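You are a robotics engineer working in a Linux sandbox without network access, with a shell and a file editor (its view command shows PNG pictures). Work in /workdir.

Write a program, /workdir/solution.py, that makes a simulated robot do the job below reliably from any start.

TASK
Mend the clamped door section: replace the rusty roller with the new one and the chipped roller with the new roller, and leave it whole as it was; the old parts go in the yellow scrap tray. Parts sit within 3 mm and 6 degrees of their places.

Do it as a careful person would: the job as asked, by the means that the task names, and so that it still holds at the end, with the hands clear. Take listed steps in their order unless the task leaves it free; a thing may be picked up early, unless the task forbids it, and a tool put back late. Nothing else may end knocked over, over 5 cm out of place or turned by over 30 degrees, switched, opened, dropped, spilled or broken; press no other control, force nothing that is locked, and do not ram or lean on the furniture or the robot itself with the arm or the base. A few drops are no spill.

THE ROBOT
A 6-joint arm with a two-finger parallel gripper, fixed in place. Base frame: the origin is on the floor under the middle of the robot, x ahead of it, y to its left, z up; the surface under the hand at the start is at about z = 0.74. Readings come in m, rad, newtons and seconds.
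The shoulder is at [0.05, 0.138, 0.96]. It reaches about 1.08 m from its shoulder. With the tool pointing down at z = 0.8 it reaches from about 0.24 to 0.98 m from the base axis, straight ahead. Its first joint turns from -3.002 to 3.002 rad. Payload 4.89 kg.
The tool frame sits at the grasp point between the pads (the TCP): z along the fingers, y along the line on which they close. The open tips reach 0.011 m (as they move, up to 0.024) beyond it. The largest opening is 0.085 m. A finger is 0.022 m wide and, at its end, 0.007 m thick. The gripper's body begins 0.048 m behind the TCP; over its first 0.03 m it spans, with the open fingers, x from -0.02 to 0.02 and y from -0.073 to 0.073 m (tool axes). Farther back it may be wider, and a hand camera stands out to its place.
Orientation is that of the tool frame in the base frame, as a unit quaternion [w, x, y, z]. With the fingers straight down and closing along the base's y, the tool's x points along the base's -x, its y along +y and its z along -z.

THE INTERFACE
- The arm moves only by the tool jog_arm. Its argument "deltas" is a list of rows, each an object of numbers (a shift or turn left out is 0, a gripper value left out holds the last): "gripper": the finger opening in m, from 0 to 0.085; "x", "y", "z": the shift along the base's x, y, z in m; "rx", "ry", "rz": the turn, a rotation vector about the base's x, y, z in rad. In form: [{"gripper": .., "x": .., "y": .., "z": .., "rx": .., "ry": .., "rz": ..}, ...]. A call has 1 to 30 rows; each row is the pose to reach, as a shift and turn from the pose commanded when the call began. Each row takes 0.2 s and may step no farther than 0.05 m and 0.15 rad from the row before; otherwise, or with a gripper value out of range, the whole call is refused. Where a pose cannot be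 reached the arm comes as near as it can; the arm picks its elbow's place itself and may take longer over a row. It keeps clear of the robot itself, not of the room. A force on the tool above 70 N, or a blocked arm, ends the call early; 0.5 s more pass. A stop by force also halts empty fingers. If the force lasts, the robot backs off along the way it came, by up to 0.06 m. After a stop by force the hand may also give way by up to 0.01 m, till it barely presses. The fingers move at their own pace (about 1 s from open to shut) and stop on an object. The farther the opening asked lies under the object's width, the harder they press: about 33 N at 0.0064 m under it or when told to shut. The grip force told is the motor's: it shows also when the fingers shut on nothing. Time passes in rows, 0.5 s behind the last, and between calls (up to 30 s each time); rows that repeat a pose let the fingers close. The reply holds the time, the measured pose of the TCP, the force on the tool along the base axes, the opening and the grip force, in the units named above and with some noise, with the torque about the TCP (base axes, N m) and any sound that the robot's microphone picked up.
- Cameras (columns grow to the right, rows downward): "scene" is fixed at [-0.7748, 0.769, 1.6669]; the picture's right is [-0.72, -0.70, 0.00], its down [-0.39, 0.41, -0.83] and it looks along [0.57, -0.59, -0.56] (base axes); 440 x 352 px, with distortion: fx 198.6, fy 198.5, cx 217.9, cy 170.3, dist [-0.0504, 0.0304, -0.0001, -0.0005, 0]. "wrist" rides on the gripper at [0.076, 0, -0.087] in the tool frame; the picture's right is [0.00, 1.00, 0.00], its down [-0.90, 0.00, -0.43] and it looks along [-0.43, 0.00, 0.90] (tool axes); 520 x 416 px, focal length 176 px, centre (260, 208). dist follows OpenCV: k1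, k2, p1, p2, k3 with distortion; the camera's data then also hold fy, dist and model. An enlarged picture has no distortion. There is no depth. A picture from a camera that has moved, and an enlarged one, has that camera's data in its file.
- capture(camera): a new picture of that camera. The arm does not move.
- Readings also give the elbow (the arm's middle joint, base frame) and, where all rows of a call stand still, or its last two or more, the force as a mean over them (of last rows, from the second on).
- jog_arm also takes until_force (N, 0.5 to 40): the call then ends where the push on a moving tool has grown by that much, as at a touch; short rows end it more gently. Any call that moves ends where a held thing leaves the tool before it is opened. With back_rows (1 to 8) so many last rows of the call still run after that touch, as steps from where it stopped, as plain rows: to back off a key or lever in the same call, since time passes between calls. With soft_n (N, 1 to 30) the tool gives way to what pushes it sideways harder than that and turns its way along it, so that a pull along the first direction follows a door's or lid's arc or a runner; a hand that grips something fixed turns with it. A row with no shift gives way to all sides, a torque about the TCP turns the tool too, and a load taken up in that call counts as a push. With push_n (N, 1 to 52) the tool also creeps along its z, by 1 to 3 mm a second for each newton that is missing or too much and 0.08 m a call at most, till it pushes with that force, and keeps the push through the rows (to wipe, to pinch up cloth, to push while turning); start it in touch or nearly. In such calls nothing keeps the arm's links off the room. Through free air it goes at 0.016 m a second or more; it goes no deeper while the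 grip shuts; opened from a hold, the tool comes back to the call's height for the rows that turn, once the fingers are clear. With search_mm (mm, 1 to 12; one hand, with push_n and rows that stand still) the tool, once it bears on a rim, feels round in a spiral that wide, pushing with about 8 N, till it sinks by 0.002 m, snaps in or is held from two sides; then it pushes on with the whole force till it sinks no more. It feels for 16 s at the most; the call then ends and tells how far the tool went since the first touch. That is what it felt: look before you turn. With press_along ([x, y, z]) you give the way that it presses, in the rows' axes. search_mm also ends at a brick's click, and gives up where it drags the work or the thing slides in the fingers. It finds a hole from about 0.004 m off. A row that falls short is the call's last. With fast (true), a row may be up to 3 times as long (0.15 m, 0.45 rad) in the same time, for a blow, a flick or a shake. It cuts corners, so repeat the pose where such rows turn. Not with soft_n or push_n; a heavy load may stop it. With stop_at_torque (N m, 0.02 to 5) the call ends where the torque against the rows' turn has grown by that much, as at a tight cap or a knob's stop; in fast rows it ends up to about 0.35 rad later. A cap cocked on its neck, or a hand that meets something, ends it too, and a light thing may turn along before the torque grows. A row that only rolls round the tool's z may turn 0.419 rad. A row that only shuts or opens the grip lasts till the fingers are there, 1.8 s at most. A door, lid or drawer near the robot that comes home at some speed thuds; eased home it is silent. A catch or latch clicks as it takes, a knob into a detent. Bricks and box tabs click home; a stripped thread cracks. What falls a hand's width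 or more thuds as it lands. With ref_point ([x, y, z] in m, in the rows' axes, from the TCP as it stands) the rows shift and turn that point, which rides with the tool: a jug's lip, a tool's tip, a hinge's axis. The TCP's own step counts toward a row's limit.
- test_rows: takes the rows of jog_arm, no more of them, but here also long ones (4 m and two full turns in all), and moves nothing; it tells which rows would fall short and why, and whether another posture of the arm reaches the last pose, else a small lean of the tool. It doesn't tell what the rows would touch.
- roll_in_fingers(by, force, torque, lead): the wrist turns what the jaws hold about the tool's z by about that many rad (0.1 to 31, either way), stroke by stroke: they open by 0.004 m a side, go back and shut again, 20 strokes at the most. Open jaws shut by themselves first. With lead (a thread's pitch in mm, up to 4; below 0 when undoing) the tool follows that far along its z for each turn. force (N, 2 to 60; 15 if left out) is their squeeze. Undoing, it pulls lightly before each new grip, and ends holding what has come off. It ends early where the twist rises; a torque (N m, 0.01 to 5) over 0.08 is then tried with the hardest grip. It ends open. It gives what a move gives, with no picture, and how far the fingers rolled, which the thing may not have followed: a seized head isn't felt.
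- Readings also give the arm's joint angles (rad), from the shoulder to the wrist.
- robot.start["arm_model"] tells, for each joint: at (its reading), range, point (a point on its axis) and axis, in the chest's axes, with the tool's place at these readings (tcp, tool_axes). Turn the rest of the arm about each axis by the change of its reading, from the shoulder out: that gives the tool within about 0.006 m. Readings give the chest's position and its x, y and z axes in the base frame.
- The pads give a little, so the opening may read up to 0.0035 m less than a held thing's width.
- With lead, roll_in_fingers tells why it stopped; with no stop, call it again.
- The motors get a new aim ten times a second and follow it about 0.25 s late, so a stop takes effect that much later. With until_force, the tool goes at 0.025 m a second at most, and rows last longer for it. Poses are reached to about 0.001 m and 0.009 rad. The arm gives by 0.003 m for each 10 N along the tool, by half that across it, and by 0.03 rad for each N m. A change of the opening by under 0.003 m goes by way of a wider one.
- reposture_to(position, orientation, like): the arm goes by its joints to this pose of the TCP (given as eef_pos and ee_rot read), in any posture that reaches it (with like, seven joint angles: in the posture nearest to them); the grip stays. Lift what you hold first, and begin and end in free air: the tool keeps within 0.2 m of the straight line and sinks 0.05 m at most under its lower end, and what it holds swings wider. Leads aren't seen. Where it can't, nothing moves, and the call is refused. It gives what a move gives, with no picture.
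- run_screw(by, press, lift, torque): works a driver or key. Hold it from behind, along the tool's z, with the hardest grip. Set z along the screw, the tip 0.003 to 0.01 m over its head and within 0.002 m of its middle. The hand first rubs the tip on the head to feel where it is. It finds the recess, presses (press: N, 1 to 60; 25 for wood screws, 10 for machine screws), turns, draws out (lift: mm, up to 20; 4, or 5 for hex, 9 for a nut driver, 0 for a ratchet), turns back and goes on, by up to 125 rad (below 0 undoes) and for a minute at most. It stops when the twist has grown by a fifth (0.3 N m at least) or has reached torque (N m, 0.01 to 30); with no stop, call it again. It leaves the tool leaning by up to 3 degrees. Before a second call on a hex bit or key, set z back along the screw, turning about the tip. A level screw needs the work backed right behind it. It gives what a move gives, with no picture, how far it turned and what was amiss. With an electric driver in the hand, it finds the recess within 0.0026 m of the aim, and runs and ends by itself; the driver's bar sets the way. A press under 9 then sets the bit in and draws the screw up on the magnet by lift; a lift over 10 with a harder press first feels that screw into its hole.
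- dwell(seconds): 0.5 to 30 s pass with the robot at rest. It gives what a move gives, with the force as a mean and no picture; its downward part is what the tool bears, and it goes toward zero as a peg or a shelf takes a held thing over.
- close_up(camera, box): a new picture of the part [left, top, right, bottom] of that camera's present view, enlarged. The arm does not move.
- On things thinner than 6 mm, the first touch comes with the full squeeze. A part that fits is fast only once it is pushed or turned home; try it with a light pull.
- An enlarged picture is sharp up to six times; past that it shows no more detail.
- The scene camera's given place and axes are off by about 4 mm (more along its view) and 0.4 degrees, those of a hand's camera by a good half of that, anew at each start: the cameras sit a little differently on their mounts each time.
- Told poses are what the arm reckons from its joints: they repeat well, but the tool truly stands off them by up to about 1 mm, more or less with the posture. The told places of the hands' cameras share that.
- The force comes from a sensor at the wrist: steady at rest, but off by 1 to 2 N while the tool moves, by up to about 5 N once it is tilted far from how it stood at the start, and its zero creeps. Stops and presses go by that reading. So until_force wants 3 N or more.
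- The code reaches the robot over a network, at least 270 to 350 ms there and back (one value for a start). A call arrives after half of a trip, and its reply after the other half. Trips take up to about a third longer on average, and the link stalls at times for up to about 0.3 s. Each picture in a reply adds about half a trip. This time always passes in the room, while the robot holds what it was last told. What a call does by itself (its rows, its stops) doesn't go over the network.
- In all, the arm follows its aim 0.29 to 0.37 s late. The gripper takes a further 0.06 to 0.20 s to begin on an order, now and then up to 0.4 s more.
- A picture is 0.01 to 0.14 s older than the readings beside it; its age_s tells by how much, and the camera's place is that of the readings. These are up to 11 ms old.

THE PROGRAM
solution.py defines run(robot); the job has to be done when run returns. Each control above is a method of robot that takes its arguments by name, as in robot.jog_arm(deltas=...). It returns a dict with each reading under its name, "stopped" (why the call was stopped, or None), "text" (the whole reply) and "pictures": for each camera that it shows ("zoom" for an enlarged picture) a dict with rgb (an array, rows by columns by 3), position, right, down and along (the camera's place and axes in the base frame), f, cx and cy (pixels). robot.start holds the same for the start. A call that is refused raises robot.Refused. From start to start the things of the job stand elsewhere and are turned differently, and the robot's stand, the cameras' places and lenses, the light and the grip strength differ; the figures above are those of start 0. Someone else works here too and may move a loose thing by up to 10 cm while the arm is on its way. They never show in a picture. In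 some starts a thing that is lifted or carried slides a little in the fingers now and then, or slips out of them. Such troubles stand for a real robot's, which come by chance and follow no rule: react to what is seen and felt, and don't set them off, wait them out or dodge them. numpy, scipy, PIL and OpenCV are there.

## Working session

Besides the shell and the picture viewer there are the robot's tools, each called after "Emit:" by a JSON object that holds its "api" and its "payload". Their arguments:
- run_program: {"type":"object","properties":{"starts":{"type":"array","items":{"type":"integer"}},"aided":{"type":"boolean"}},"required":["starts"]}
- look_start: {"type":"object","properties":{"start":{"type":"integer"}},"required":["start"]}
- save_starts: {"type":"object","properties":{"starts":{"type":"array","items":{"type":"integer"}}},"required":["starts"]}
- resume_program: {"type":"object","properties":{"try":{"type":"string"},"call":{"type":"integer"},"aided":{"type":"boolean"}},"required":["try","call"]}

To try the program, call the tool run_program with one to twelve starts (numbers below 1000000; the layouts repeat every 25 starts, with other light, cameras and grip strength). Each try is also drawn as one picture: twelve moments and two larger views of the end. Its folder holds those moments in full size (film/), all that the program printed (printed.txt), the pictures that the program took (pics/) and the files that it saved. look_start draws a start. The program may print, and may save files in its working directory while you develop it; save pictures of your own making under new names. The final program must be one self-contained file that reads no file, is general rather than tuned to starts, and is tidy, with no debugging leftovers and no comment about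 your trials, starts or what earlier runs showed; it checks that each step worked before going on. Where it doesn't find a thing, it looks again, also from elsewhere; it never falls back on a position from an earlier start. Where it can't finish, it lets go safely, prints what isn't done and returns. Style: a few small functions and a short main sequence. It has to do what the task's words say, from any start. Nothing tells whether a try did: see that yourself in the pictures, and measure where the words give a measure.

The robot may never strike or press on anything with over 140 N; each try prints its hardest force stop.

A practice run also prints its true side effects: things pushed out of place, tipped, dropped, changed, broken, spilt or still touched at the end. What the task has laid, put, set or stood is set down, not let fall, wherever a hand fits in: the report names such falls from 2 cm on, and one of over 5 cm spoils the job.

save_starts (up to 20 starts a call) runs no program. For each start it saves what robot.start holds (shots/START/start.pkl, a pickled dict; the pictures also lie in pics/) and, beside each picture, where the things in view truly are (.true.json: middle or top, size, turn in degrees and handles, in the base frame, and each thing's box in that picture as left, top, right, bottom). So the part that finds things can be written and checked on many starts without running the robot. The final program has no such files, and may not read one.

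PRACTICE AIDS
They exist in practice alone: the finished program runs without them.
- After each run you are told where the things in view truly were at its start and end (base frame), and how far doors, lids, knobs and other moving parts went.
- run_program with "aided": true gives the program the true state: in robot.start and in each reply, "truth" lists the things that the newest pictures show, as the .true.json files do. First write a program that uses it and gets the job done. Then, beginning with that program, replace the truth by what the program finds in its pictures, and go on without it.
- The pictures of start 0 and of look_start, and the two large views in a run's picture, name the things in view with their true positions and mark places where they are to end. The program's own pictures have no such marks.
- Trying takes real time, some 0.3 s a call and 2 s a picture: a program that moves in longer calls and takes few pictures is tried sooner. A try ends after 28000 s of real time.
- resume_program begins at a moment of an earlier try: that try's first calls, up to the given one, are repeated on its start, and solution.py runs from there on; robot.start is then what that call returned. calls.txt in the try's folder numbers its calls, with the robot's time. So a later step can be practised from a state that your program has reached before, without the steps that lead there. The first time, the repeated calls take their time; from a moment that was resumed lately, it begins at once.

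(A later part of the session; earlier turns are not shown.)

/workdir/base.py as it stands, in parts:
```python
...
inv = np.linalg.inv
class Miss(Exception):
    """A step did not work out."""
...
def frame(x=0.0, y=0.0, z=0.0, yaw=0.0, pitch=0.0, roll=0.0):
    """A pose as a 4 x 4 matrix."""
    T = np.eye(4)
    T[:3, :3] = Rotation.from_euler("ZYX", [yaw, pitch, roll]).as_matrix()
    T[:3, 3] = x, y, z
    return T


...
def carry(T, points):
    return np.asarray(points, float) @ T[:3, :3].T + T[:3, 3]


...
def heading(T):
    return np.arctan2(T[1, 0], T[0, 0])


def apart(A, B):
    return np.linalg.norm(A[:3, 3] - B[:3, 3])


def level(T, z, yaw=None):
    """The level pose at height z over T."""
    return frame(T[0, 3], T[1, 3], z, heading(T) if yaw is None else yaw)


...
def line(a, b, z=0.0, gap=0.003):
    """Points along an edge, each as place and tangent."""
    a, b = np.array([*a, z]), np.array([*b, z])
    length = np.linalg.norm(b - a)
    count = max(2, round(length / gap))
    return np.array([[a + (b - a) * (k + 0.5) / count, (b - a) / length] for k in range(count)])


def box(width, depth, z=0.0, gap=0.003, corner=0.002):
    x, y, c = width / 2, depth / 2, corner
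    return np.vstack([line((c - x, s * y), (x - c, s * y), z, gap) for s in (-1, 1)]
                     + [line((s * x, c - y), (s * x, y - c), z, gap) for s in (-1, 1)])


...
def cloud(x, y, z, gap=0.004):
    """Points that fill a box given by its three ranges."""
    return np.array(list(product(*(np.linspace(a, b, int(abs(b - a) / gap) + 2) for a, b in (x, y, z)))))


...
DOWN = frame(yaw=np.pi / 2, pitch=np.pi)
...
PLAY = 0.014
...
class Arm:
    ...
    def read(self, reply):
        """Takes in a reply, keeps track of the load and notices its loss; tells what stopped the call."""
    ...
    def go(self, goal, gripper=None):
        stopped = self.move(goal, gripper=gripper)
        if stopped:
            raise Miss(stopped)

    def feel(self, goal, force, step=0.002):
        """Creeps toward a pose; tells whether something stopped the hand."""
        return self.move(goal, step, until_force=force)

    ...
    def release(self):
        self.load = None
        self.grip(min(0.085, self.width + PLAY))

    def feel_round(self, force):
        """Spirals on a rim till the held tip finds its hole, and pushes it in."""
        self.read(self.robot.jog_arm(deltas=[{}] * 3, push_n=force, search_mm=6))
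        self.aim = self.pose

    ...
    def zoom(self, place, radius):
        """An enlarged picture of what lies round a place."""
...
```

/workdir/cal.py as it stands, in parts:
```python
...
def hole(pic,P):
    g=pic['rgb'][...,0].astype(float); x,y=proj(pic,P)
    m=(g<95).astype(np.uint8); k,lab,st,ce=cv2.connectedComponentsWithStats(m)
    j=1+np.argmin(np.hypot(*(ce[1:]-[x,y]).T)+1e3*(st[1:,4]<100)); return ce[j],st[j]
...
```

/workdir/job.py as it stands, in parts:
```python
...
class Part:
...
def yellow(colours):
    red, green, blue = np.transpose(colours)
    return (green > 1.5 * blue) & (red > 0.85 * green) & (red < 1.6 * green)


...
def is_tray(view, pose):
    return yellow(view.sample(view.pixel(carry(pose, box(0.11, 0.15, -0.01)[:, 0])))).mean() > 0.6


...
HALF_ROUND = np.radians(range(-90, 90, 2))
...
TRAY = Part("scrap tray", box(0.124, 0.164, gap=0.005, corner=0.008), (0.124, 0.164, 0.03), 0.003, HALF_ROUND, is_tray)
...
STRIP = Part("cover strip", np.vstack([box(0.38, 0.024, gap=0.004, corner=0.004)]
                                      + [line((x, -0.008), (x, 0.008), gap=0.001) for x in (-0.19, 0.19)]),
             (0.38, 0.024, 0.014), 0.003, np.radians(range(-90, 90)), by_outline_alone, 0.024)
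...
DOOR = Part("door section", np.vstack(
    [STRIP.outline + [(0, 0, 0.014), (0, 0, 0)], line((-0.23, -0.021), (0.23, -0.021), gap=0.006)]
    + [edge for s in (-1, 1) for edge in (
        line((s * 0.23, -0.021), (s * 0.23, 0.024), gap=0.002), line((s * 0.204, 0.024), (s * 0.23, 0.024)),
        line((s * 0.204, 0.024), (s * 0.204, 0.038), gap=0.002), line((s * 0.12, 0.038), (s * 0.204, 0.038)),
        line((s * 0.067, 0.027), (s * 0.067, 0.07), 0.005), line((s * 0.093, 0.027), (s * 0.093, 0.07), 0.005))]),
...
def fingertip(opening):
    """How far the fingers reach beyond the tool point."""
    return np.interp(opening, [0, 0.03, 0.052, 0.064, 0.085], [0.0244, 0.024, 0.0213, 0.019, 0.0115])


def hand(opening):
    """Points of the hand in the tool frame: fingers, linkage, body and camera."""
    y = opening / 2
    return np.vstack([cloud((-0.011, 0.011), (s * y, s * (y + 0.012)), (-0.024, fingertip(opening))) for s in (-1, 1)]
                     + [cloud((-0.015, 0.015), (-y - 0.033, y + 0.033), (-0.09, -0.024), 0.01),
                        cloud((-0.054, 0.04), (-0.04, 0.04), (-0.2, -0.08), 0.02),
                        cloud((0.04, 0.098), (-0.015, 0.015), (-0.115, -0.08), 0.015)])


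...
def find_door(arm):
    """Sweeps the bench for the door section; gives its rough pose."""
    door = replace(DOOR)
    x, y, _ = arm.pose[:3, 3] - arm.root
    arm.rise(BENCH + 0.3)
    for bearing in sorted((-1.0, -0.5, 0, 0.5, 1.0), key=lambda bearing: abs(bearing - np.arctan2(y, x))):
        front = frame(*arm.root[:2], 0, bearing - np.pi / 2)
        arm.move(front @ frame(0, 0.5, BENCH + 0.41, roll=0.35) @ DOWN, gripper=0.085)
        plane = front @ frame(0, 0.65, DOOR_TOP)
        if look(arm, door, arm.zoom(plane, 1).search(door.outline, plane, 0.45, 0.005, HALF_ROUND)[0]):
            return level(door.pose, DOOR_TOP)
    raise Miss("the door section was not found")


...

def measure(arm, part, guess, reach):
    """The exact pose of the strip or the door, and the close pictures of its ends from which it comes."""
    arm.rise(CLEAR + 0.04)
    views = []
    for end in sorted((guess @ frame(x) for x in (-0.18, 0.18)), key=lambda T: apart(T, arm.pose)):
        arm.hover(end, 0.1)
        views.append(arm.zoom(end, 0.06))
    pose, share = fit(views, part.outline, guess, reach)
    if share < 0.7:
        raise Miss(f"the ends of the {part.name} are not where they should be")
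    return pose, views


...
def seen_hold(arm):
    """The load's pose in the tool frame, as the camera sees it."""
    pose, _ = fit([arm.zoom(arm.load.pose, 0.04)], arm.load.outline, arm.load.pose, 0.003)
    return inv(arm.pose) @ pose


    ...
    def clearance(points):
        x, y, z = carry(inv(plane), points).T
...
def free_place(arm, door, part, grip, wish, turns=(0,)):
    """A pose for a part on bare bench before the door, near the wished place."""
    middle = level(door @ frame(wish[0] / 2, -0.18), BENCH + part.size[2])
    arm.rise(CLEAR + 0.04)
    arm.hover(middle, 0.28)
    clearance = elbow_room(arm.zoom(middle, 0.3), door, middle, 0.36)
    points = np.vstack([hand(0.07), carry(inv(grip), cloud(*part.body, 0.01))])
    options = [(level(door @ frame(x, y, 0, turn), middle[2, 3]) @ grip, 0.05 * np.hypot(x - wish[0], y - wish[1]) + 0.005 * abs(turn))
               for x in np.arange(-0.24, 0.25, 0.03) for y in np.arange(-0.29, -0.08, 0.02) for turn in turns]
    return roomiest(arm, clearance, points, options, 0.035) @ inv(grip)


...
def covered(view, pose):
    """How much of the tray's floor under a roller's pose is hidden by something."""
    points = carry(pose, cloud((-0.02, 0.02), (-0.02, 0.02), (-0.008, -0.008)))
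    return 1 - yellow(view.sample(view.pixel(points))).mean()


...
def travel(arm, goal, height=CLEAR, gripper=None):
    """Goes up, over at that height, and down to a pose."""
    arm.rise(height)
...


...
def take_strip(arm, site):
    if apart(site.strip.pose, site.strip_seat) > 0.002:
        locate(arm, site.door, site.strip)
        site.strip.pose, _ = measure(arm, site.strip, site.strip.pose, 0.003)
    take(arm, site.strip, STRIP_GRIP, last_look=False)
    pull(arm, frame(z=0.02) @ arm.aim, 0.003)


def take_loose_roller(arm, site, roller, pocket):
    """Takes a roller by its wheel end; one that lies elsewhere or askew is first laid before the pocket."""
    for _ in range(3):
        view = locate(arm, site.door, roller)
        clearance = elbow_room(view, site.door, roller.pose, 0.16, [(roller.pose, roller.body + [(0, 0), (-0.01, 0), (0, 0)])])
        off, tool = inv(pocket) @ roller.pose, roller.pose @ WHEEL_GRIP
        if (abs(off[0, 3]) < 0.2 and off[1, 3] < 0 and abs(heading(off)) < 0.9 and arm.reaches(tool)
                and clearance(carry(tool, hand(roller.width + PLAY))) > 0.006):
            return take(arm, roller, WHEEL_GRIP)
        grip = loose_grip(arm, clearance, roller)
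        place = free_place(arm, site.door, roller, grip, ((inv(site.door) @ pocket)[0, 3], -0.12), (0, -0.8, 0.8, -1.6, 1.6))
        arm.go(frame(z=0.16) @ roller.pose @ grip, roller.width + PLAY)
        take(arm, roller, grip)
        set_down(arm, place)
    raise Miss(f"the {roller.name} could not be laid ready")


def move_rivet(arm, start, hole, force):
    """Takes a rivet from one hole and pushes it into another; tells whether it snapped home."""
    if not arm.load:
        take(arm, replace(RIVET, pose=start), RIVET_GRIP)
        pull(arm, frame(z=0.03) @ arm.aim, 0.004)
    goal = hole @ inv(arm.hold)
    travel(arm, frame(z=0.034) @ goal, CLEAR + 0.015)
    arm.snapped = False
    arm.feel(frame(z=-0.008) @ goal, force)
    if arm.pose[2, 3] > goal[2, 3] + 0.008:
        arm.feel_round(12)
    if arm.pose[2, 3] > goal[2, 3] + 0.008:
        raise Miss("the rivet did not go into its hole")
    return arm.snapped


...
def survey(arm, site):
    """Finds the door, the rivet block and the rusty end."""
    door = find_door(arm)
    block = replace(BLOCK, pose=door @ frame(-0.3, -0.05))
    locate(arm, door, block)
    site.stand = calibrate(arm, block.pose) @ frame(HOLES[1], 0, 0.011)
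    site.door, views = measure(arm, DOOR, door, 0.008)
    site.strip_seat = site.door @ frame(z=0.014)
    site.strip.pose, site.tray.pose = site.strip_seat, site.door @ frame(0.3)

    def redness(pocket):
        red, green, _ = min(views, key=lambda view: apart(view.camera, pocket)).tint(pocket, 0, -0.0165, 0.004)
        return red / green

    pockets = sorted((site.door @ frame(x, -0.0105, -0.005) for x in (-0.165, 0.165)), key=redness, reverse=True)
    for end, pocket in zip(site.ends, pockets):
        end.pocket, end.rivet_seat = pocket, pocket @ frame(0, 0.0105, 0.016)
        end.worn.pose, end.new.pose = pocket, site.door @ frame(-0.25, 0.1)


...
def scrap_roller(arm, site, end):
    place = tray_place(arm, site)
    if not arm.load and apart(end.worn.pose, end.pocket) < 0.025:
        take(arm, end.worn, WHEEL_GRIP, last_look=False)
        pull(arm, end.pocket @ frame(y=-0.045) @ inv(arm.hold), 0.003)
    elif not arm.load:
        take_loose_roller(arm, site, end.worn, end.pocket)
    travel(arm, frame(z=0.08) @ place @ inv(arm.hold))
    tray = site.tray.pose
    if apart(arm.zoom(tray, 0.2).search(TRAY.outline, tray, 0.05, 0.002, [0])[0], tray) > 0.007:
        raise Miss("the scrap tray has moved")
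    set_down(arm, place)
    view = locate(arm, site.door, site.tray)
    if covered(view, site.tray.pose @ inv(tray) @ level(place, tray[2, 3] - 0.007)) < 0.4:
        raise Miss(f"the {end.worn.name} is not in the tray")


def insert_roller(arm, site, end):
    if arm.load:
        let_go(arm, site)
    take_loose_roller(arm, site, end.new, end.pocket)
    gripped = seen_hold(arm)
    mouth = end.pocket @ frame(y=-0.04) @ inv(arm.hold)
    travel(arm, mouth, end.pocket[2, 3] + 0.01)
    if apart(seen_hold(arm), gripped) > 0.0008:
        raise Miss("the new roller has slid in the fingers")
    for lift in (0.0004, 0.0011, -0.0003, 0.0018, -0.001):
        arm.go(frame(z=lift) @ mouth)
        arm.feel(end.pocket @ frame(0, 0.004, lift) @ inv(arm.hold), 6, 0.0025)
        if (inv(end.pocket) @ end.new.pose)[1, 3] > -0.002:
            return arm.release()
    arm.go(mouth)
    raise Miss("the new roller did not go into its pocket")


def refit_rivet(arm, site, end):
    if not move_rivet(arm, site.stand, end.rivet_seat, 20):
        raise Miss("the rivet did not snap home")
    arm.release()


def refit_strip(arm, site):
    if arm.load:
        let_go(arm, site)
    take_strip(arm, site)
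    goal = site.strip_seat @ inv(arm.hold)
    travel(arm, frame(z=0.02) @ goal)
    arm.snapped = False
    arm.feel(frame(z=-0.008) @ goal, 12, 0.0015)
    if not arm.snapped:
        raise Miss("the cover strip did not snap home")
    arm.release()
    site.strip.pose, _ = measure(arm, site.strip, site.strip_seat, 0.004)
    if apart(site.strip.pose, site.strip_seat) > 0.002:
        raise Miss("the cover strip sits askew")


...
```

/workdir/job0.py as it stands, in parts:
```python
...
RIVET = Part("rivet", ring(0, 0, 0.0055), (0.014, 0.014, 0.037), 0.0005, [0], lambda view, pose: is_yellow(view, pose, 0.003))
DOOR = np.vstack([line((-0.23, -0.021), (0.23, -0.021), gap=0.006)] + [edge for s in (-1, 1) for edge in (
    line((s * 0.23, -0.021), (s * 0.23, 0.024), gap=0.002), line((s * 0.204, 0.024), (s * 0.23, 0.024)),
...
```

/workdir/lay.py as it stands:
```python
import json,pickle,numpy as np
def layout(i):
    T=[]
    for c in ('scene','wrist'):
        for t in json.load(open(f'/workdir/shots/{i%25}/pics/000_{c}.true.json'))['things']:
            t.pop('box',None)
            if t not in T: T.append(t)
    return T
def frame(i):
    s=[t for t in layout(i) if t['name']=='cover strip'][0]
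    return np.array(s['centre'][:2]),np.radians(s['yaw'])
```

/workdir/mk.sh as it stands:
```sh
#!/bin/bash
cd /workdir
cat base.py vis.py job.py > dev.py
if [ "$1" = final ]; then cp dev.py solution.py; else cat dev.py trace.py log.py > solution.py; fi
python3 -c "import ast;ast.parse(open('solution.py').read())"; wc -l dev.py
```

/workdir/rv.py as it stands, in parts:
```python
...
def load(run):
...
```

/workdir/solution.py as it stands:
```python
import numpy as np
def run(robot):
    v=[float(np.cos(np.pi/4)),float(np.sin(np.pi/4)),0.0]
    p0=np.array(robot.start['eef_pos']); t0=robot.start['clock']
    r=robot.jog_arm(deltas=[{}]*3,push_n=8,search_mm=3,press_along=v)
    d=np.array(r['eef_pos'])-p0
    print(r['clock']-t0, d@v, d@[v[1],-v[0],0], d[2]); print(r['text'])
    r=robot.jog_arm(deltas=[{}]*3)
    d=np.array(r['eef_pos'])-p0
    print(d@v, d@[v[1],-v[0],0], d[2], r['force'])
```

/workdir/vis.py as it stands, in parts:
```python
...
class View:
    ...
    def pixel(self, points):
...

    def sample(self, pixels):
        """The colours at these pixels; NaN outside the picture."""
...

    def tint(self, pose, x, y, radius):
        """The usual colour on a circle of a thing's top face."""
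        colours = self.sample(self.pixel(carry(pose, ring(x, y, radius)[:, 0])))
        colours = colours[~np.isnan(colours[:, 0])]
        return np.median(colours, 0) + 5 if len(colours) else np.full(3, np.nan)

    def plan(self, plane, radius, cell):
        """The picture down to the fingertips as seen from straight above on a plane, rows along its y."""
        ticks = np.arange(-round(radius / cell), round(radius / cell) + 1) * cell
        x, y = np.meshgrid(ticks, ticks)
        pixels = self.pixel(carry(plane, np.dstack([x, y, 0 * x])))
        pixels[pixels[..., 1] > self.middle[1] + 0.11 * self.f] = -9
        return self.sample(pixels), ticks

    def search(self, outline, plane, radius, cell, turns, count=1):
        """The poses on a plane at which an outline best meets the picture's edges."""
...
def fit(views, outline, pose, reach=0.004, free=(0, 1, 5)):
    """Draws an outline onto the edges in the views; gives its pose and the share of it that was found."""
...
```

```bash
cd /workdir && grep -B8 -A4 "tilt 8 want 14" runs/017_start*/log.txt | grep -E "#|HELD" | cut -c14-165 | head -14; python3 - <<'E'
s=open('job.py').read()
def rep(a,b):
    global s
    assert a in s, a
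    s=s.replace(a,b)
rep('''    [STRIP.outline + [(0, 0, 0.014), (0, 0, 0)], line((-0.23, -0.021), (0.23, -0.021), gap=0.006)]
    + [edge for s''','''    [line((-0.23, -0.021), (0.23, -0.021), gap=0.006)] + [edge for s''')
rep('''    return yellow(view.sample(view.pixel(carry(pose, box(0.11, 0.15, -0.01)[:, 0])))).mean() > 0.6
''','''    """Yellow inside the rim and none round it."""
    inside, outside = (yellow(view.colours(carry(pose, edge[:, 0]))) for edge in (box(0.112, 0.152), box(0.165, 0.205, -0.03)))
    return inside.sum() > 0.8 * len(inside) and outside.sum() < 0.2 * len(outside)
''')
rep('''    pose, share = fit(views, part.outline, guess, reach)
''','''    pose, share = max((fit(views, part.outline, guess @ frame(y=y), 0.004) for y in (0, -0.005, 0.005)), key=lambda found: found[1])
''')
rep("def measure(arm, part, guess, reach):","def measure(arm, part, guess):")
rep("site.strip.pose, 0.003)","site.strip.pose)"); rep("DOOR, door, 0.008)","DOOR, door)"); rep("site.strip_seat, 0.004)","site.strip_seat)")
rep('''    return 1 - yellow(view.sample(view.pixel(points))).mean()''','''    return 1 - yellow(view.colours(points)).sum() / len(points)''')
rep('''    if apart(arm.zoom(tray, 0.2).search(TRAY.outline, tray, 0.05, 0.002, [0])[0], tray) > 0.007:''','''    if not is_tray(arm.zoom(tray, 0.2), tray):''')
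rep('''def hand(opening):
    """Points of the hand in the tool frame: fingers, linkage, body and camera."""
    y = opening / 2
    return np.vstack([cloud((-0.011, 0.011), (s * y, s * (y + 0.012)), (-0.024, fingertip(opening))) for s in (-1, 1)]
                     + [cloud((-0.015, 0.015), (-y - 0.033, y + 0.033), (-0.09, -0.024), 0.01),
                        cloud((-0.054, 0.04), (-0.04, 0.04), (-0.2, -0.08), 0.02),
                        cloud((0.04, 0.098), (-0.015, 0.015), (-0.115, -0.08), 0.015)])
''','''def fingers(opening):
    """Points of the fingers and their linkage in the tool frame."""
    y = opening / 2
    return np.vstack([cloud((-0.011, 0.011), (s * y, s * (y + 0.012)), (-0.024, fingertip(opening))) for s in (-1, 1)]
                     + [cloud((-0.015, 0.015), (-y - 0.033, y + 0.033), (-0.09, -0.024), 0.01)])


def hand(opening):
    """Points of the fingers, the hand's body and its camera."""
    return np.vstack([fingers(opening), cloud((-0.054, 0.04), (-0.04, 0.04), (-0.2, -0.08), 0.02),
                      cloud((0.04, 0.098), (-0.015, 0.015), (-0.115, -0.08), 0.015)])
''')
rep("clearance(carry(tool, hand(roller.width + PLAY))) > 0.006","clearance(carry(tool, fingers(roller.width + PLAY))) > 0.003")
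rep("points = np.vstack([hand(0.07), carry","points = np.vstack([fingers(0.07), carry")
a=s.index("    mouth = end.pocket @ frame(y=-0.04)"); b=s.index("def refit_rivet")
s=s[:a]+'''    mouth, past_home = (end.pocket @ frame(0, y, 0.0008) @ inv(arm.hold) for y in (-0.04, 0.004))
    travel(arm, mouth, mouth[2, 3] + 0.004)
    if apart(seen_hold(arm), gripped) > 0.001:
        raise Miss("the new roller has slid in the fingers")
    arm.feel(past_home, 6, 0.0025)
    if apart(end.new.pose, end.pocket) > 0.003:
        arm.feel_round(end.pocket[:3, 1], 3)
    if apart(end.new.pose, end.pocket) > 0.003:
        arm.go(mouth)
        raise Miss("the new roller did not go into its pocket")
    arm.release()


'''+s[b:]
rep("arm.feel_round(12)","arm.feel_round(-hole[:3, 2], 6)")
open('job.py','w').write(s)
s=open('base.py').read()
rep('''    def feel_round(self, force):
        """Spirals on a rim till the held tip finds its hole, and pushes it in."""
        self.read(self.robot.jog_arm(deltas=[{}] * 3, push_n=force, search_mm=6))''','''    def feel_round(self, along, millimetres):
        """Spirals on a rim till the load finds its opening, and pushes it in."""
        self.read(self.robot.jog_arm(deltas=[{}] * 3, push_n=8, search_mm=millimetres, press_along=along.tolist()))''')
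open('base.py','w').write(s)
s=open('vis.py').read()
rep('''    def tint(self, pose, x, y, radius):''','''    def beside_hand(self, points):
        """The colours at these points; NaN from the fingertips on, where the hand may hide them."""
        pixels = self.pixel(points)
        pixels[pixels[..., 1] > self.middle[1] + 0.09 * self.f] = -9
        return self.sample(pixels)

    def colours(self, points):
        """The colours at those of the points that are in plain view."""
        colours = self.beside_hand(points)
        return colours[~np.isnan(colours[:, 0])]

    def tint(self, pose, x, y, radius):''')
rep('''        pixels = self.pixel(carry(plane, np.dstack([x, y, 0 * x])))
        pixels[pixels[..., 1] > self.middle[1] + 0.11 * self.f] = -9
        return self.sample(pixels), ticks''','''        return self.beside_hand(carry(plane, np.dstack([x, y, 0 * x]))), ticks''')
open('vis.py','w').write(s)
E
./mk.sh; cat > t13.py <<'E'
from rv import *
import lay
for f in sorted(glob.glob('runs/017_start*/pics.pkl')):
    run=f.split('/')[1]; d=load(run); n=int(run.split('start')[1]); txt=open(f'runs/{run}/log.txt').read()
    c,y=lay.frame(n); true=frame(*c,0.792,y); v=d['views'][0]; T=d['pics'][0]['T']; plane=level(T@inv(DOWN),0.792)@frame(0,0.15)
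    E=inv(true)@v.search(DOOR.outline,plane,0.45,0.005,HALF_ROUND)[0]; out=run+' wide %.3f %.3f %.0f'%(*E[:2,3],np.degrees(heading(E)))
    for m in list(re.finditer(r'< locate scrap tray\((\S+) (\S+) (\S+) y(\S+)\)',txt))[:5]:
        x,y,z,a=map(float,m.groups()); P=d['D']@frame(x,y,z,np.radians(a))
        k0=int(re.findall(r' pic(\d+)',txt[:m.start()])[-1]); out+=' |'
        for k in (k0,k0+1):
            if k>k0 and not d['pics'][k]['load']: continue
            v=d['views'][k]; out+=' %.2f/%.2f'%tuple(yellow(v.colours(carry(P,e[:,0]))).mean() for e in (box(0.112, 0.152), box(0.165, 0.205, -0.03)))
            if k>k0: out+='(%d)'%sum(is_tray(v,P@frame(0.025*np.cos(t),0.025*np.sin(t))) for t in np.arange(8)*np.pi/4)
    print(out)
E
python3 t13.py
```

```text
t120/log.txt-    #52 t113 jog 2 (-0.1648 -0.0339 0.8263 y-0.2) lean0 F(-0.3 -0.1 0.3) w0.0664  
t120/log.txt-    #53 t117 jog 13 until_force=6 (-0.1648 -0.0342 0.7912 y-0.2) lean0 F(0.1 -0.1 0.2) w0.0664  
t120/log.txt-    #54 t119 jog 3 (-0.1649 -0.0343 0.7914 y0.1) lean0 F(0.2 -0.2 0.2) w0.0521  
t120/log.txt-  #55 t123 jog 17 until_force=35 (-0.1645 -0.0793 0.7915 y0.1) lean0 F(0.2 -0.1 0.2) w0.0521  
t120/log.txt-  #56 t125 jog 3 (-0.1647 -0.0795 0.8523 y0.1) lean0 F(-0.2 -0.1 -1.2) w0.0521  
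t120/log.txt-  #57 t129 jog 14 (0.2925 0.1141 0.8523 y1.3) lean14 F(-0.1 0.4 -0.6) w0.0521  
t120/log.txt-  #58 t131 jog 2 (0.2924 0.1140 0.8467 y1.3) lean14 F(0.3 -0.3 -0.4) w0.0521  
t120/log.txt-  #59 pic14 rusty r(0.2918 0.1398 0.8360 y1.0)t8 yellow (0.2925 0.1094 0.7550 y1.0)t0
t120/log.txt:  HELD rusty roller [ 0.0001 -0.0014 -0.0028] tilt 8 want 14
t120/log.txt-    #60 t133 jog 2 (0.2924 0.1140 0.8514 y1.3) lean14 F(0.1 0.2 -0.8) w0.0521  
t120/log.txt-    #61 t134 jog 2 (0.2911 0.1140 0.8521 y1.3) lean14 F(-0.1 -0.1 -0.7) w0.0521  
t120/log.txt-    #62 t136 jog 3 (0.2922 0.1135 0.7910 y1.3) lean14 F(-0.1 0.3 -0.3) w0.0521  
t120/log.txt-    #63 pic15 rusty r(0.2918 0.1398 0.7810 y1.0)t8 yellow (0.2925 0.1094 0.7550 y1.0)t0
t120/log.txt:    HELD rusty roller [ 0.0003 -0.0008 -0.0023] tilt 8 want 14
837 dev.py
017_start120 wide -0.009 0.004 -0 | 1.00/0.19 1.00/0.01(0) | 1.00/0.20 | 1.00/0.20 1.00/0.01(0) | 1.00/0.20
017_start121 wide -0.000 -0.001 -1 | 1.00/0.00 1.00/0.00(0) | 1.00/0.00 | 1.00/0.00 1.00/0.00(0) | 1.00/0.00 1.00/0.00(0) | 1.00/0.00
017_start122 wide 0.148 0.006 -7 | 1.00/0.19 1.00/0.29(0) | 1.00/0.19 | 1.00/0.19 1.00/0.00(0) | 1.00/0.19 1.00/0.00(0) | 1.00/0.19 1.00/0.00(0)
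017_start123 wide 0.000 0.003 -0 | 1.00/0.18 1.00/0.00(0) | 1.00/0.18 | 1.00/0.18 1.00/0.00(0) | 1.00/0.18 1.00/0.00(0) | 1.00/0.18 1.00/0.00(0)
017_start124 wide 0.331 -0.355 1 | 1.00/0.19 1.00/0.00(0) | 1.00/0.19 | 1.00/0.19 1.00/0.00(0) | 1.00/0.19 1.00/0.00(3) | 0.97/0.19
017_start125 wide 0.001 0.002 0 | 1.00/0.19 1.00/0.00(0) | 1.00/0.19 | 1.00/0.19 1.00/0.00(1) | 0.96/0.19
017_start126 wide -0.005 0.012 1 | 1.00/0.19 1.00/0.00(0) | 1.00/0.19 | 1.00/0.19 1.00/0.00(0) | 1.00/0.19 1.00/0.00(0) | 1.00/0.19 1.00/0.00(0)
017_start127 wide 0.004 0.001 0 | 1.00/0.00 1.00/0.00(0) | 1.00/0.00 | 1.00/0.00 1.00/0.00(0) | 1.00/0.19
```

```bash
cd /workdir && python3 - <<'E'
s=open('job.py').read()
def rep(a,b):
    global s
    assert a in s, a
    s=s.replace(a,b)
rep("box(0.165, 0.205, -0.03)","box(0.17, 0.21, -0.015)")
rep('''    door = replace(DOOR)
''','''    door, whole = replace(DOOR), np.vstack([DOOR.outline, STRIP.outline + [(0, 0, STRIP.size[2]), (0, 0, 0)]])
''')
rep("search(door.outline, plane, 0.45","search(whole, plane, 0.45")
open('job.py','w').write(s)
E
./mk.sh; sed -i 's/box(0.165, 0.205, -0.03)/box(0.17, 0.21, -0.015)/; s/v.search(DOOR.outline,plane/v.search(np.vstack([DOOR.outline, STRIP.outline + [(0, 0, 0.014), (0, 0, 0)]]),plane/' t13.py; python3 t13.py
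cat > sm.py <<'E'
"""Short account of a run's logs."""
import sys,glob,re,numpy as np
for f in sorted(glob.glob(f'/workdir/runs/{sys.argv[1]}_start*/log.txt')):
    L=open(f).read().splitlines(); print('==',f.split('/')[-2]); step=''; last=''
    for i,l in enumerate(L):
        if l.startswith('> '): step=l.split()[1]
        if l.lstrip().startswith('#') and ' t' in l[:20]: last=l.strip()
        if l.startswith('! '): print('  ',l[2:110],'|',last[:62])
        if 'search_mm' in l: print('   search in',step,l.strip()[:12], re.sub(r'.*\] ','',l)[:90])
        if 'EXTRA' in l and 'search_mm' not in l: print('   extra',step,l.strip()[:10],l.split('EXTRA')[1][:110])
        m=re.search(r'HELD (.*) \[(.*)\] tilt (\S+) want (\S+)',l)
        if m:
            d=np.array(m.group(2).split(),float)
            if np.linalg.norm(d)>0.0023 or abs(float(m.group(3))-float(m.group(4)))>1: print('   slid',step,l.strip(),L[i-1].split()[:2])
E
```

```text
837 dev.py
017_start120 wide -0.005 -0.003 -0 | 1.00/0.00 1.00/0.00(0) | 1.00/0.00 | 1.00/0.00 1.00/0.00(0) | 1.00/0.00
017_start121 wide -0.000 0.006 -3 | 1.00/0.00 1.00/0.00(0) | 1.00/0.00 | 1.00/0.00 1.00/0.00(2) | 1.00/0.00 1.00/0.00(0) | 1.00/0.00
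017_start122 wide 0.031 -0.005 -1 | 1.00/0.00 1.00/0.25(0) | 1.00/0.00 | 1.00/0.00 1.00/0.00(0) | 1.00/0.00 1.00/0.00(0) | 1.00/0.00 1.00/0.00(0)
017_start123 wide 0.000 0.003 -0 | 1.00/0.00 1.00/0.00(0) | 1.00/0.00 | 1.00/0.00 1.00/0.00(0) | 1.00/0.00 1.00/0.00(0) | 1.00/0.00 1.00/0.00(0)
017_start124 wide 0.033 -0.066 -1 | 1.00/0.00 1.00/0.00(0) | 1.00/0.12 | 1.00/0.00 1.00/0.00(0) | 1.00/0.17 1.00/0.00(3) | 0.97/0.00
017_start125 wide 0.002 -0.003 -2 | 1.00/0.00 1.00/0.00(0) | 1.00/0.01 | 1.00/0.16 1.00/0.00(1) | 0.96/0.00
017_start126 wide -0.006 0.017 1 | 1.00/0.00 1.00/0.00(0) | 1.00/0.00 | 1.00/0.00 1.00/0.00(0) | 1.00/0.00 1.00/0.00(0) | 1.00/0.00 1.00/0.00(0)
017_start127 wide 0.003 0.006 0 | 1.00/0.00 1.00/0.00(0) | 1.00/0.00 | 1.00/0.00 1.00/0.00(2) | 1.00/0.00
```

Emit:
{"api": "run_program", "payload": {"starts": [128,129,130,131,132,133,134,136], "aided": true}}

```text
start 128: the program ran to its end; ended at 508 s after 262 calls; force stops 0; side effects: none; picture: runs/019_start128/film.png
truly, at the start (base frame, m): new roller middle [0.536, 0.773, 0.749], turned -79.0 degrees; new roller middle [0.435, 0.483, 0.749], turned 179.0 degrees; cover strip middle [0.604, 0.577, 0.799], turned -45.0 degrees; rusty roller middle [0.48, 0.686, 0.777], turned -45.0 degrees; chipped roller middle [0.714, 0.452, 0.777], turned -45.0 degrees; yellow scrap tray top [0.762, 0.297, 0.744], turned -17.0 degrees; yellow scrap tray middle [0.762, 0.297, 0.755], turned -17.0 degrees
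truly, at the end (base frame, m): new roller middle [0.382, 0.644, 0.749], turned -45.0 degrees; new roller middle [0.435, 0.483, 0.749], turned 179.0 degrees; push rivet middle [0.348, 0.747, 0.763], turned -35.0 degrees; push rivet middle [0.721, 0.46, 0.784], turned -45.0 degrees; cover strip middle [0.449, 0.379, 0.747], turned -45.0 degrees; rusty roller middle [0.768, 0.33, 0.753], turned -16.0 degrees; chipped roller middle [0.714, 0.452, 0.777], turned -45.0 degrees; yellow scrap tray top [0.762, 0.297, 0.744], turned -17.0 degrees; new roller wheel middle [0.373, 0.634, 0.749], turned to -3.0 degrees (shut 0.0, open 360.0); new roller wheel middle [0.436, 0.497, 0.749], turned to 0.0 degrees (shut 0.0, open 360.0); end block middle [0.29, 0.92, 0.752], turned -42.0 degrees
truly, parts that move: chipped roller wheel turns from 0 (shut) to 360 (open) degrees: 0 at the start, 0 to 0 on the way, 0 at the end; rusty roller wheel turns from 0 (shut) to 360 (open) degrees: 0 at the start, 0 to 0 on the way, 0 at the end; new roller wheel turns from 0 (shut) to 360 (open) degrees: 0 at the start, 0 to 0 on the way, 0 at the end; new roller wheel turns from 0 (shut) to 360 (open) degrees: 0 at the start, 0 to 0 on the way, 0 at the end; new roller wheel turns from 0 (shut) to 360 (open) degrees: 0 at the start, -3.6 to 0 on the way, -3 at the end; new roller wheel turns from 0 (shut) to 360 (open) degrees: -3.6 at the start, -3.6 to -3.6 on the way, -3.6 at the end; new roller wheel turns from 0 (shut) to 360 (open) degrees: -3.4 at the start, -3.4 to -3 on the way, -3 at the end; new roller wheel turns from 0 (shut) to 360 (open) degrees: -3.4 at the start, -3.4 to -3 on the way, -3 at the end
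Miss: the new roller did not go into its pocket
Miss: the new roller did not go into its pocket
Miss: the new roller did not go into its pocket
Miss: the new roller did not go into its pocket
Miss: the new roller did not go into its pocket
Miss: the new roller did not go into its pocket
Not done: slide a new roller in; push its rivet home; draw the chipped roller's rivet; put the chipped roller in the tray; slide a new roller in; push its rivet home; put the cover strip back

start 129: the program ran to its end; ended at 571 s after 266 calls; force stops 0; side effects: none; picture: runs/019_start129/film.png
truly, at the start (base frame, m): new roller middle [0.307, 0.488, 0.749], turned 160.0 degrees; new roller middle [0.582, 0.343, 0.749], turned 106.0 degrees; cover strip middle [0.605, 0.506, 0.799], turned -45.0 degrees; rusty roller middle [0.48, 0.615, 0.777], turned -45.0 degrees; chipped roller middle [0.714, 0.381, 0.777], turned -45.0 degrees; yellow scrap tray top [0.802, 0.268, 0.744], turned -50.0 degrees; new roller wheel middle [0.312, 0.5, 0.749], turned to 0.0 degrees (shut 0.0, open 360.0); rusty roller wheel middle [0.471, 0.605, 0.777], turned to 0.0 degrees (shut 0.0, open 360.0); chipped roller wheel middle [0.704, 0.372, 0.777], turned to 0.0 degrees (shut 0.0, open 360.0)
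truly, at the end (base frame, m): new roller middle [0.481, 0.615, 0.777], turned -45.0 degrees; new roller middle [0.714, 0.381, 0.777], turned -45.0 degrees; cover strip middle [0.605, 0.506, 0.799], turned -45.0 degrees; rusty roller middle [0.828, 0.291, 0.753], turned -53.0 degrees; chipped roller middle [0.778, 0.247, 0.753], turned -50.0 degrees; yellow scrap tray top [0.802, 0.268, 0.744], turned -50.0 degrees; new roller wheel middle [0.705, 0.372, 0.777], turned to 19.8 degrees (shut 0.0, open 360.0); rusty roller wheel middle [0.817, 0.282, 0.753], turned to 0.0 degrees (shut 0.0, open 360.0); chipped roller wheel middle [0.768, 0.239, 0.753], turned to 0.0 degrees (shut 0.0, open 360.0); yellow scrap tray middle [0.802, 0.268, 0.755], turned -50.0 degrees; leaflet middle [0.795, 0.746, 0.875], turned -39.0 degrees; new roller wheel middle [0.471, 0.605, 0.777], turned to 24.1 degrees (shut 0.0, open 360.0)
truly, parts that move: new roller wheel turns from 0 (shut) to 360 (open) degrees: 0 at the start, -0.1 to 24.1 on the way, 24.1 at the end; rusty roller wheel turns from 0 (shut) to 360 (open) degrees: 0 at the start, 0 to 0 on the way, 0 at the end; chipped roller wheel turns from 0 (shut) to 360 (open) degrees: 0 at the start, 0 to 0 on the way, 0 at the end; new roller wheel turns from 0 (shut) to 360 (open) degrees: 0 at the start, 0 to 0 on the way, 0 at the end; new roller wheel turns from 0 (shut) to 360 (open) degrees: 0 at the start, 0 to 0 on the way, 0 at the end; new roller wheel turns from 0 (shut) to 360 (open) degrees: 24.1 at the start, 20.1 to 24.1 on the way, 20.1 at the end; new roller wheel turns from 0 (shut) to 360 (open) degrees: 24.1 at the start, 24.1 to 24.1 on the way, 24.1 at the end; new roller wheel turns from 0 (shut) to 360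 (open) degrees: 0 at the start, 0 to 0 on the way, 0 at the end
The door section is mended.

start 130: the program ran to its end; ended at 558 s after 278 calls; force stops 0; side effects: none; picture: runs/019_start130/film.png
truly, at the start (base frame, m): new roller middle [0.375, 0.719, 0.749], turned -152.0 degrees; new roller middle [0.495, 0.712, 0.749], turned 150.0 degrees; cover strip middle [0.604, 0.435, 0.799], turned -45.0 degrees; rusty roller middle [0.48, 0.544, 0.777], turned -45.0 degrees; chipped roller middle [0.714, 0.311, 0.777], turned -45.0 degrees; yellow scrap tray top [0.899, 0.234, 0.744], turned -6.0 degrees; chipped roller wheel middle [0.704, 0.302, 0.777], turned to 0.0 degrees (shut 0.0, open 360.0)
truly, at the end (base frame, m): new roller middle [0.375, 0.719, 0.749], turned -152.0 degrees; new roller middle [0.425, 0.459, 0.749], turned -45.0 degrees; push rivet middle [0.348, 0.608, 0.763], turned -46.0 degrees; push rivet middle [0.721, 0.318, 0.784], turned -45.0 degrees; cover strip middle [0.442, 0.273, 0.747], turned -45.0 degrees; rusty roller middle [0.897, 0.268, 0.753], turned -5.0 degrees; chipped roller middle [0.714, 0.311, 0.777], turned -45.0 degrees; yellow scrap tray top [0.899, 0.234, 0.744], turned -6.0 degrees; new roller wheel middle [0.416, 0.45, 0.749], turned to -7.9 degrees (shut 0.0, open 360.0); leaflet middle [0.747, 0.577, 0.875], turned -36.0 degrees; chipped roller wheel middle [0.704, 0.302, 0.777], turned to 0.0 degrees (shut 0.0, open 360.0)
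truly, parts that move: chipped roller wheel turns from 0 (shut) to 360 (open) degrees: 0 at the start, 0 to 0 on the way, 0 at the end; rusty roller wheel turns from 0 (shut) to 360 (open) degrees: 0 at the start, 0 to 0 on the way, -0 at the end; new roller wheel turns from 0 (shut) to 360 (open) degrees: 0 at the start, 0 to 0 on the way, 0 at the end; new roller wheel turns from 0 (shut) to 360 (open) degrees: 0 at the start, 0 to 0 on the way, 0 at the end; new roller wheel turns from 0 (shut) to 360 (open) degrees: 0 at the start, -7.9 to 0.4 on the way, -7.9 at the end; new roller wheel turns from 0 (shut) to 360 (open) degrees: -7.1 at the start, -7.9 to -7.1 on the way, -7.9 at the end; new roller wheel turns from 0 (shut) to 360 (open) degrees: -7.1 at the start, -7.8 to -7.1 on the way, -7.8 at the end
Miss: the rivet is not where it was
Miss: the rivet is not where it was
Miss: the rivet is not where it was
Miss: the rivet is not where it was
Miss: the rivet is not where it was
Miss: the new roller did not go into its pocket
Miss: the new roller did not go into its pocket
Miss: the new roller did not go into its pocket
Miss: the new roller did not go into its pocket
Miss: the new roller did not go into its pocket
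Miss: the new roller did not go into its pocket
Not done: slide a new roller in; push its rivet home; draw the chipped roller's rivet; put the chipped roller in the tray; slide a new roller in; push its rivet home; put the cover strip back

start 131: the program ran to its end; ended at 511 s after 240 calls; force stops 0; side effects: none; picture: runs/019_start131/film.png
truly, at the start (base frame, m): new roller middle [0.383, 0.43, 0.749], turned 9.0 degrees; new roller middle [0.676, 0.606, 0.749], turned 110.0 degrees; cover strip middle [0.605, 0.506, 0.799], turned -45.0 degrees; rusty roller middle [0.48, 0.615, 0.777], turned -45.0 degrees; chipped roller middle [0.714, 0.381, 0.777], turned -45.0 degrees; yellow scrap tray top [0.865, 0.315, 0.744], turned -45.0 degrees; new roller wheel middle [0.385, 0.417, 0.749], turned to 0.0 degrees (shut 0.0, open 360.0); rusty roller wheel middle [0.471, 0.605, 0.777], turned to 0.0 degrees (shut 0.0, open 360.0); chipped roller wheel middle [0.704, 0.372, 0.777], turned to 0.0 degrees (shut 0.0, open 360.0)
truly, at the end (base frame, m): new roller middle [0.714, 0.382, 0.777], turned -45.0 degrees; new roller middle [0.481, 0.615, 0.777], turned -45.0 degrees; cover strip middle [0.605, 0.506, 0.799], turned -45.0 degrees; rusty roller middle [0.888, 0.339, 0.753], turned -45.0 degrees; chipped roller middle [0.843, 0.292, 0.753], turned -45.0 degrees; yellow scrap tray top [0.865, 0.315, 0.744], turned -45.0 degrees; new roller wheel middle [0.704, 0.372, 0.777], turned to 1.5 degrees (shut 0.0, open 360.0); chipped roller wheel middle [0.833, 0.283, 0.753], turned to 0.0 degrees (shut 0.0, open 360.0); rusty roller wheel middle [0.878, 0.329, 0.753], turned to -0.0 degrees (shut 0.0, open 360.0); yellow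 scrap tray middle [0.865, 0.315, 0.755], turned -45.0 degrees; leaflet middle [0.812, 0.685, 0.875], turned -46.0 degrees; new roller wheel middle [0.471, 0.606, 0.777], turned to 20.3 degrees (shut 0.0, open 360.0)
truly, parts that move: new roller wheel turns from 0 (shut) to 360 (open) degrees: 0 at the start, 0 to 20.3 on the way, 1.5 at the end; rusty roller wheel turns from 0 (shut) to 360 (open) degrees: 0 at the start, 0 to 0 on the way, -0 at the end; chipped roller wheel turns from 0 (shut) to 360 (open) degrees: 0 at the start, 0 to 0 on the way, 0 at the end; new roller wheel turns from 0 (shut) to 360 (open) degrees: 0 at the start, 0 to 0.1 on the way, 0.1 at the end; new roller wheel turns from 0 (shut) to 360 (open) degrees: 0 at the start, 0 to 0 on the way, 0 at the end; new roller wheel turns from 0 (shut) to 360 (open) degrees: 0.1 at the start, 0.1 to 0.1 on the way, 0.1 at the end; new roller wheel turns from 0 (shut) to 360 (open) degrees: 15.5 at the start, 15.5 to 15.5 on the way, 15.5 at the end; new roller wheel turns from 0 (shut) to 360 (open) degrees: 15.5 at the start, 15.5 to 15.5 on the way, 15.5 at the end
The door section is mended.

start 132: the program ran to its end; ended at 560 s after 264 calls; force stops 0; side effects: none; picture: runs/019_start132/film.png
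truly, at the start (base frame, m): new roller middle [0.637, 0.699, 0.749], turned 26.0 degrees; new roller middle [0.573, 0.448, 0.749], turned -21.0 degrees; cover strip middle [0.746, 0.435, 0.799], turned -45.0 degrees; rusty roller middle [0.622, 0.544, 0.777], turned -45.0 degrees; chipped roller middle [0.855, 0.311, 0.777], turned -45.0 degrees; yellow scrap tray top [0.964, 0.204, 0.744], turned -54.0 degrees; side plate middle [0.298, 0.8, 0.751], turned -45.0 degrees; plate rest middle [0.298, 0.8, 0.745], turned -45.0 degrees
truly, at the end (base frame, m): new roller middle [0.622, 0.544, 0.777], turned -45.0 degrees; new roller middle [0.856, 0.311, 0.777], turned -45.0 degrees; cover strip middle [0.746, 0.435, 0.799], turned -45.0 degrees; rusty roller middle [0.99, 0.223, 0.753], turned -54.0 degrees; chipped roller middle [0.94, 0.187, 0.753], turned -54.0 degrees; yellow scrap tray top [0.964, 0.204, 0.744], turned -54.0 degrees; new roller wheel middle [0.846, 0.301, 0.777], turned to 0.3 degrees (shut 0.0, open 360.0); chipped roller wheel middle [0.929, 0.179, 0.753], turned to 0.0 degrees (shut 0.0, open 360.0); rusty roller wheel middle [0.979, 0.216, 0.753], turned to -0.0 degrees (shut 0.0, open 360.0); yellow scrap tray middle [0.964, 0.204, 0.755], turned -54.0 degrees; leaflet middle [0.961, 0.618, 0.875], turned -46.0 degrees; new roller wheel middle [0.612, 0.535, 0.777], turned to 4.4 degrees (shut 0.0, open 360.0)
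truly, parts that move: rusty roller wheel turns from 0 (shut) to 360 (open) degrees: 0 at the start, 0 to 0 on the way, -0 at the end; chipped roller wheel turns from 0 (shut) to 360 (open) degrees: 0 at the start, 0 to 0 on the way, 0 at the end; new roller wheel turns from 0 (shut) to 360 (open) degrees: 0 at the start, 0 to 4.4 on the way, 0.3 at the end; new roller wheel turns from 0 (shut) to 360 (open) degrees: 0 at the start, 0 to 0 on the way, 0 at the end; new roller wheel turns from 0 (shut) to 360 (open) degrees: 0 at the start, 0 to 0 on the way, 0 at the end; new roller wheel turns from 0 (shut) to 360 (open) degrees: 4.4 at the start, 4.4 to 4.4 on the way, 4.4 at the end; new roller wheel turns from 0 (shut) to 360 (open) degrees: 4.4 at the start, 4.4 to 4.4 on the way, 4.4 at the end; new roller wheel turns from 0 (shut) to 360 (open) degrees: 0.3 at the start, 0.3 to 0.3 on the way, 0.3 at the end
Miss: the cover strip did not snap home
Miss: the arm fell short
Miss: the arm fell short
The door section is mended.

start 133: the program ran to its end; ended at 199 s after 105 calls; force stops 0; side effects: none; picture: runs/019_start133/film.png
truly, at the start (base frame, m): new roller middle [0.664, 0.73, 0.749], turned 86.0 degrees; new roller middle [0.479, 0.479, 0.749], turned -166.0 degrees; cover strip middle [0.675, 0.506, 0.799], turned -45.0 degrees; chipped roller middle [0.784, 0.382, 0.777], turned -45.0 degrees; yellow scrap tray top [0.998, 0.354, 0.744], turned -34.0 degrees
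truly, at the end (base frame, m): new roller middle [0.664, 0.73, 0.749], turned 86.0 degrees; new roller middle [0.479, 0.479, 0.749], turned -166.0 degrees; push rivet middle [0.419, 0.678, 0.763], turned -45.0 degrees; push rivet middle [0.792, 0.389, 0.784], turned -45.0 degrees; cover strip middle [0.499, 0.329, 0.747], turned -45.0 degrees; rusty roller middle [0.768, 0.258, 0.749], turned -44.0 degrees; chipped roller middle [0.784, 0.382, 0.777], turned -45.0 degrees; yellow scrap tray top [0.998, 0.354, 0.744], turned -34.0 degrees; rusty roller wheel middle [0.759, 0.249, 0.749], turned to 0.0 degrees (shut 0.0, open 360.0); chipped roller wheel middle [0.775, 0.372, 0.777], turned to 0.0 degrees (shut 0.0, open 360.0); yellow scrap tray middle [0.998, 0.354, 0.755], turned -34.0 degrees
truly, parts that move: chipped roller wheel turns from 0 (shut) to 360 (open) degrees: 0 at the start, 0 to 0 on the way, 0 at the end; rusty roller wheel turns from 0 (shut) to 360 (open) degrees: 0 at the start, 0 to 0 on the way, 0 at the end; new roller wheel turns from 0 (shut) to 360 (open) degrees: 0 at the start, 0 to 0 on the way, 0 at the end; new roller wheel turns from 0 (shut) to 360 (open) degrees: 0 at the start, 0 to 0 on the way, 0 at the end; new roller wheel turns from 0 (shut) to 360 (open) degrees: 0 at the start, 0 to 0 on the way, 0 at the end
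Miss: the scrap tray has moved
Miss: the scrap tray has moved
Miss: the scrap tray has moved
Miss: the scrap tray has moved
Miss: the scrap tray has moved
Miss: the scrap tray has moved
Not done: put the rusty roller in the tray; slide a new roller in; push its rivet home; draw the chipped roller's rivet; put the chipped roller in the tray; slide a new roller in; push its rivet home; put the cover strip back

start 134: the program ran to its end; ended at 656 s after 319 calls; force stops 0; side effects: none; picture: runs/019_start134/film.png
truly, at the start (base frame, m): new roller middle [0.4, 0.931, 0.749], turned -40.0 degrees; new roller middle [0.484, 0.788, 0.749], turned 47.0 degrees; cover strip middle [0.605, 0.576, 0.799], turned -45.0 degrees; rusty roller middle [0.48, 0.686, 0.777], turned -45.0 degrees; yellow scrap tray top [0.849, 0.288, 0.744], turned -65.0 degrees
truly, at the end (base frame, m): new roller middle [0.713, 0.452, 0.777], turned -46.0 degrees; new roller middle [0.48, 0.685, 0.777], turned -45.0 degrees; push rivet middle [0.488, 0.693, 0.784], turned -34.0 degrees; push rivet middle [0.721, 0.46, 0.784], turned -41.0 degrees; cover strip middle [0.592, 0.563, 0.804], turned -45.0 degrees; rusty roller middle [0.879, 0.302, 0.753], turned -66.0 degrees; chipped roller middle [0.82, 0.275, 0.753], turned -66.0 degrees; yellow scrap tray top [0.849, 0.288, 0.744], turned -65.0 degrees; new roller wheel middle [0.703, 0.443, 0.777], turned to -0.4 degrees (shut 0.0, open 360.0); chipped roller wheel middle [0.808, 0.27, 0.753], turned to 0.0 degrees (shut 0.0, open 360.0); rusty roller wheel middle [0.866, 0.297, 0.753], turned to 0.0 degrees (shut 0.0, open 360.0); yellow scrap tray middle [0.849, 0.288, 0.755], turned -65.0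 degrees; leaflet middle [0.83, 0.759, 0.875], turned -48.0 degrees; new roller wheel middle [0.47, 0.676, 0.777], turned to 46.1 degrees (shut 0.0, open 360.0)
truly, parts that move: chipped roller wheel turns from 0 (shut) to 360 (open) degrees: 0 at the start, 0 to 0 on the way, 0 at the end; rusty roller wheel turns from 0 (shut) to 360 (open) degrees: 0 at the start, 0 to 0 on the way, 0 at the end; new roller wheel turns from 0 (shut) to 360 (open) degrees: 0 at the start, -0.5 to 46 on the way, -0.4 at the end; new roller wheel turns from 0 (shut) to 360 (open) degrees: 0 at the start, -0.3 to 0 on the way, -0.3 at the end; new roller wheel turns from 0 (shut) to 360 (open) degrees: 0 at the start, 0 to 0 on the way, 0 at the end; new roller wheel turns from 0 (shut) to 360 (open) degrees: -0.3 at the start, -0.3 to -0.3 on the way, -0.3 at the end; new roller wheel turns from 0 (shut) to 360 (open) degrees: -0.3 at the start, -0.3 to -0.3 on the way, -0.3 at the end; new roller wheel turns from 0 (shut) to 360 (open) degrees: -0.4 at the start, -0.4 to -0.4 on the way, -0.4 at the end
Miss: the new roller is not where it was
Miss: the cover strip sits askew
Miss: the cover strip sits askew
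Miss: the ends of the cover strip are not where they should be
Miss: the cover strip is not in the fingers
Miss: the ends of the cover strip are not where they should be
Miss: the ends of the cover strip are not where they should be
Not done: put the cover strip back

start 136: the program ran to its end; ended at 507 s after 235 calls; force stops 0; side effects: none; picture: runs/019_start136/film.png
truly, at the start (base frame, m): new roller middle [0.716, -0.117, 0.749], turned 15.0 degrees; new roller middle [0.823, -0.049, 0.749], turned 77.0 degrees; cover strip middle [0.585, -0.32, 0.799], turned -90.0 degrees; rusty roller middle [0.574, -0.155, 0.777], turned -90.0 degrees; chipped roller middle [0.574, -0.485, 0.777], turned -90.0 degrees; yellow scrap tray top [0.515, -0.673, 0.744], turned -115.0 degrees; rusty roller wheel middle [0.561, -0.155, 0.777], turned to 0.0 degrees (shut 0.0, open 360.0); end block middle [0.606, 0.145, 0.752], turned -87.0 degrees; spacer ring middle [0.598, 0.205, 0.744], turned -90.0 degrees; axle cap middle [0.665, 0.18, 0.747], turned -90.0 degrees; side plate middle [0.526, 0.255, 0.751], turned -90.0 degrees; plate rest middle [0.526, 0.255, 0.745], turned -90.0 degrees; grease tub middle [0.82, 0.09, 0.775], turned -78.0 degrees; knurled nut middle [0.674, 0.238, 0.746], turned -90.0 degrees; grooved wheel middle [0.608, 0.27, 0.746], turned -90.0 degrees
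truly, at the end (base frame, m): new roller middle [0.575, -0.155, 0.777], turned -90.0 degrees; new roller middle [0.575, -0.486, 0.777], turned -90.0 degrees; cover strip middle [0.585, -0.32, 0.799], turned -90.0 degrees; rusty roller middle [0.546, -0.688, 0.753], turned -115.0 degrees; chipped roller middle [0.487, -0.661, 0.753], turned -115.0 degrees; yellow scrap tray top [0.515, -0.673, 0.744], turned -115.0 degrees; new roller wheel middle [0.561, -0.155, 0.777], turned to 9.8 degrees (shut 0.0, open 360.0); end block middle [0.606, 0.145, 0.752], turned -87.0 degrees; grease tub middle [0.82, 0.09, 0.775], turned -78.0 degrees; new roller wheel middle [0.561, -0.486, 0.777], turned to 12.1 degrees (shut 0.0, open 360.0); axle cap middle [0.665, 0.18, 0.747], turned -90.0 degrees; leaflet middle [0.886, -0.402, 0.875], turned -84.0 degrees
truly, parts that move: rusty roller wheel turns from 0 (shut) to 360 (open) degrees: 0 at the start, 0 to 0 on the way, -0 at the end; chipped roller wheel turns from 0 (shut) to 360 (open) degrees: 0 at the start, 0 to 0 on the way, 0 at the end; new roller wheel turns from 0 (shut) to 360 (open) degrees: 0 at the start, -0.1 to 12.3 on the way, 9.8 at the end; new roller wheel turns from 0 (shut) to 360 (open) degrees: 0 at the start, 0 to 0 on the way, 0 at the end; new roller wheel turns from 0 (shut) to 360 (open) degrees: 0 at the start, 0 to 0 on the way, 0 at the end; new roller wheel turns from 0 (shut) to 360 (open) degrees: 9.8 at the start, 9.8 to 9.8 on the way, 9.8 at the end; new roller wheel turns from 0 (shut) to 360 (open) degrees: 12.1 at the start, 12.1 to 12.1 on the way, 12.1 at the end
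The door section is mended.
```

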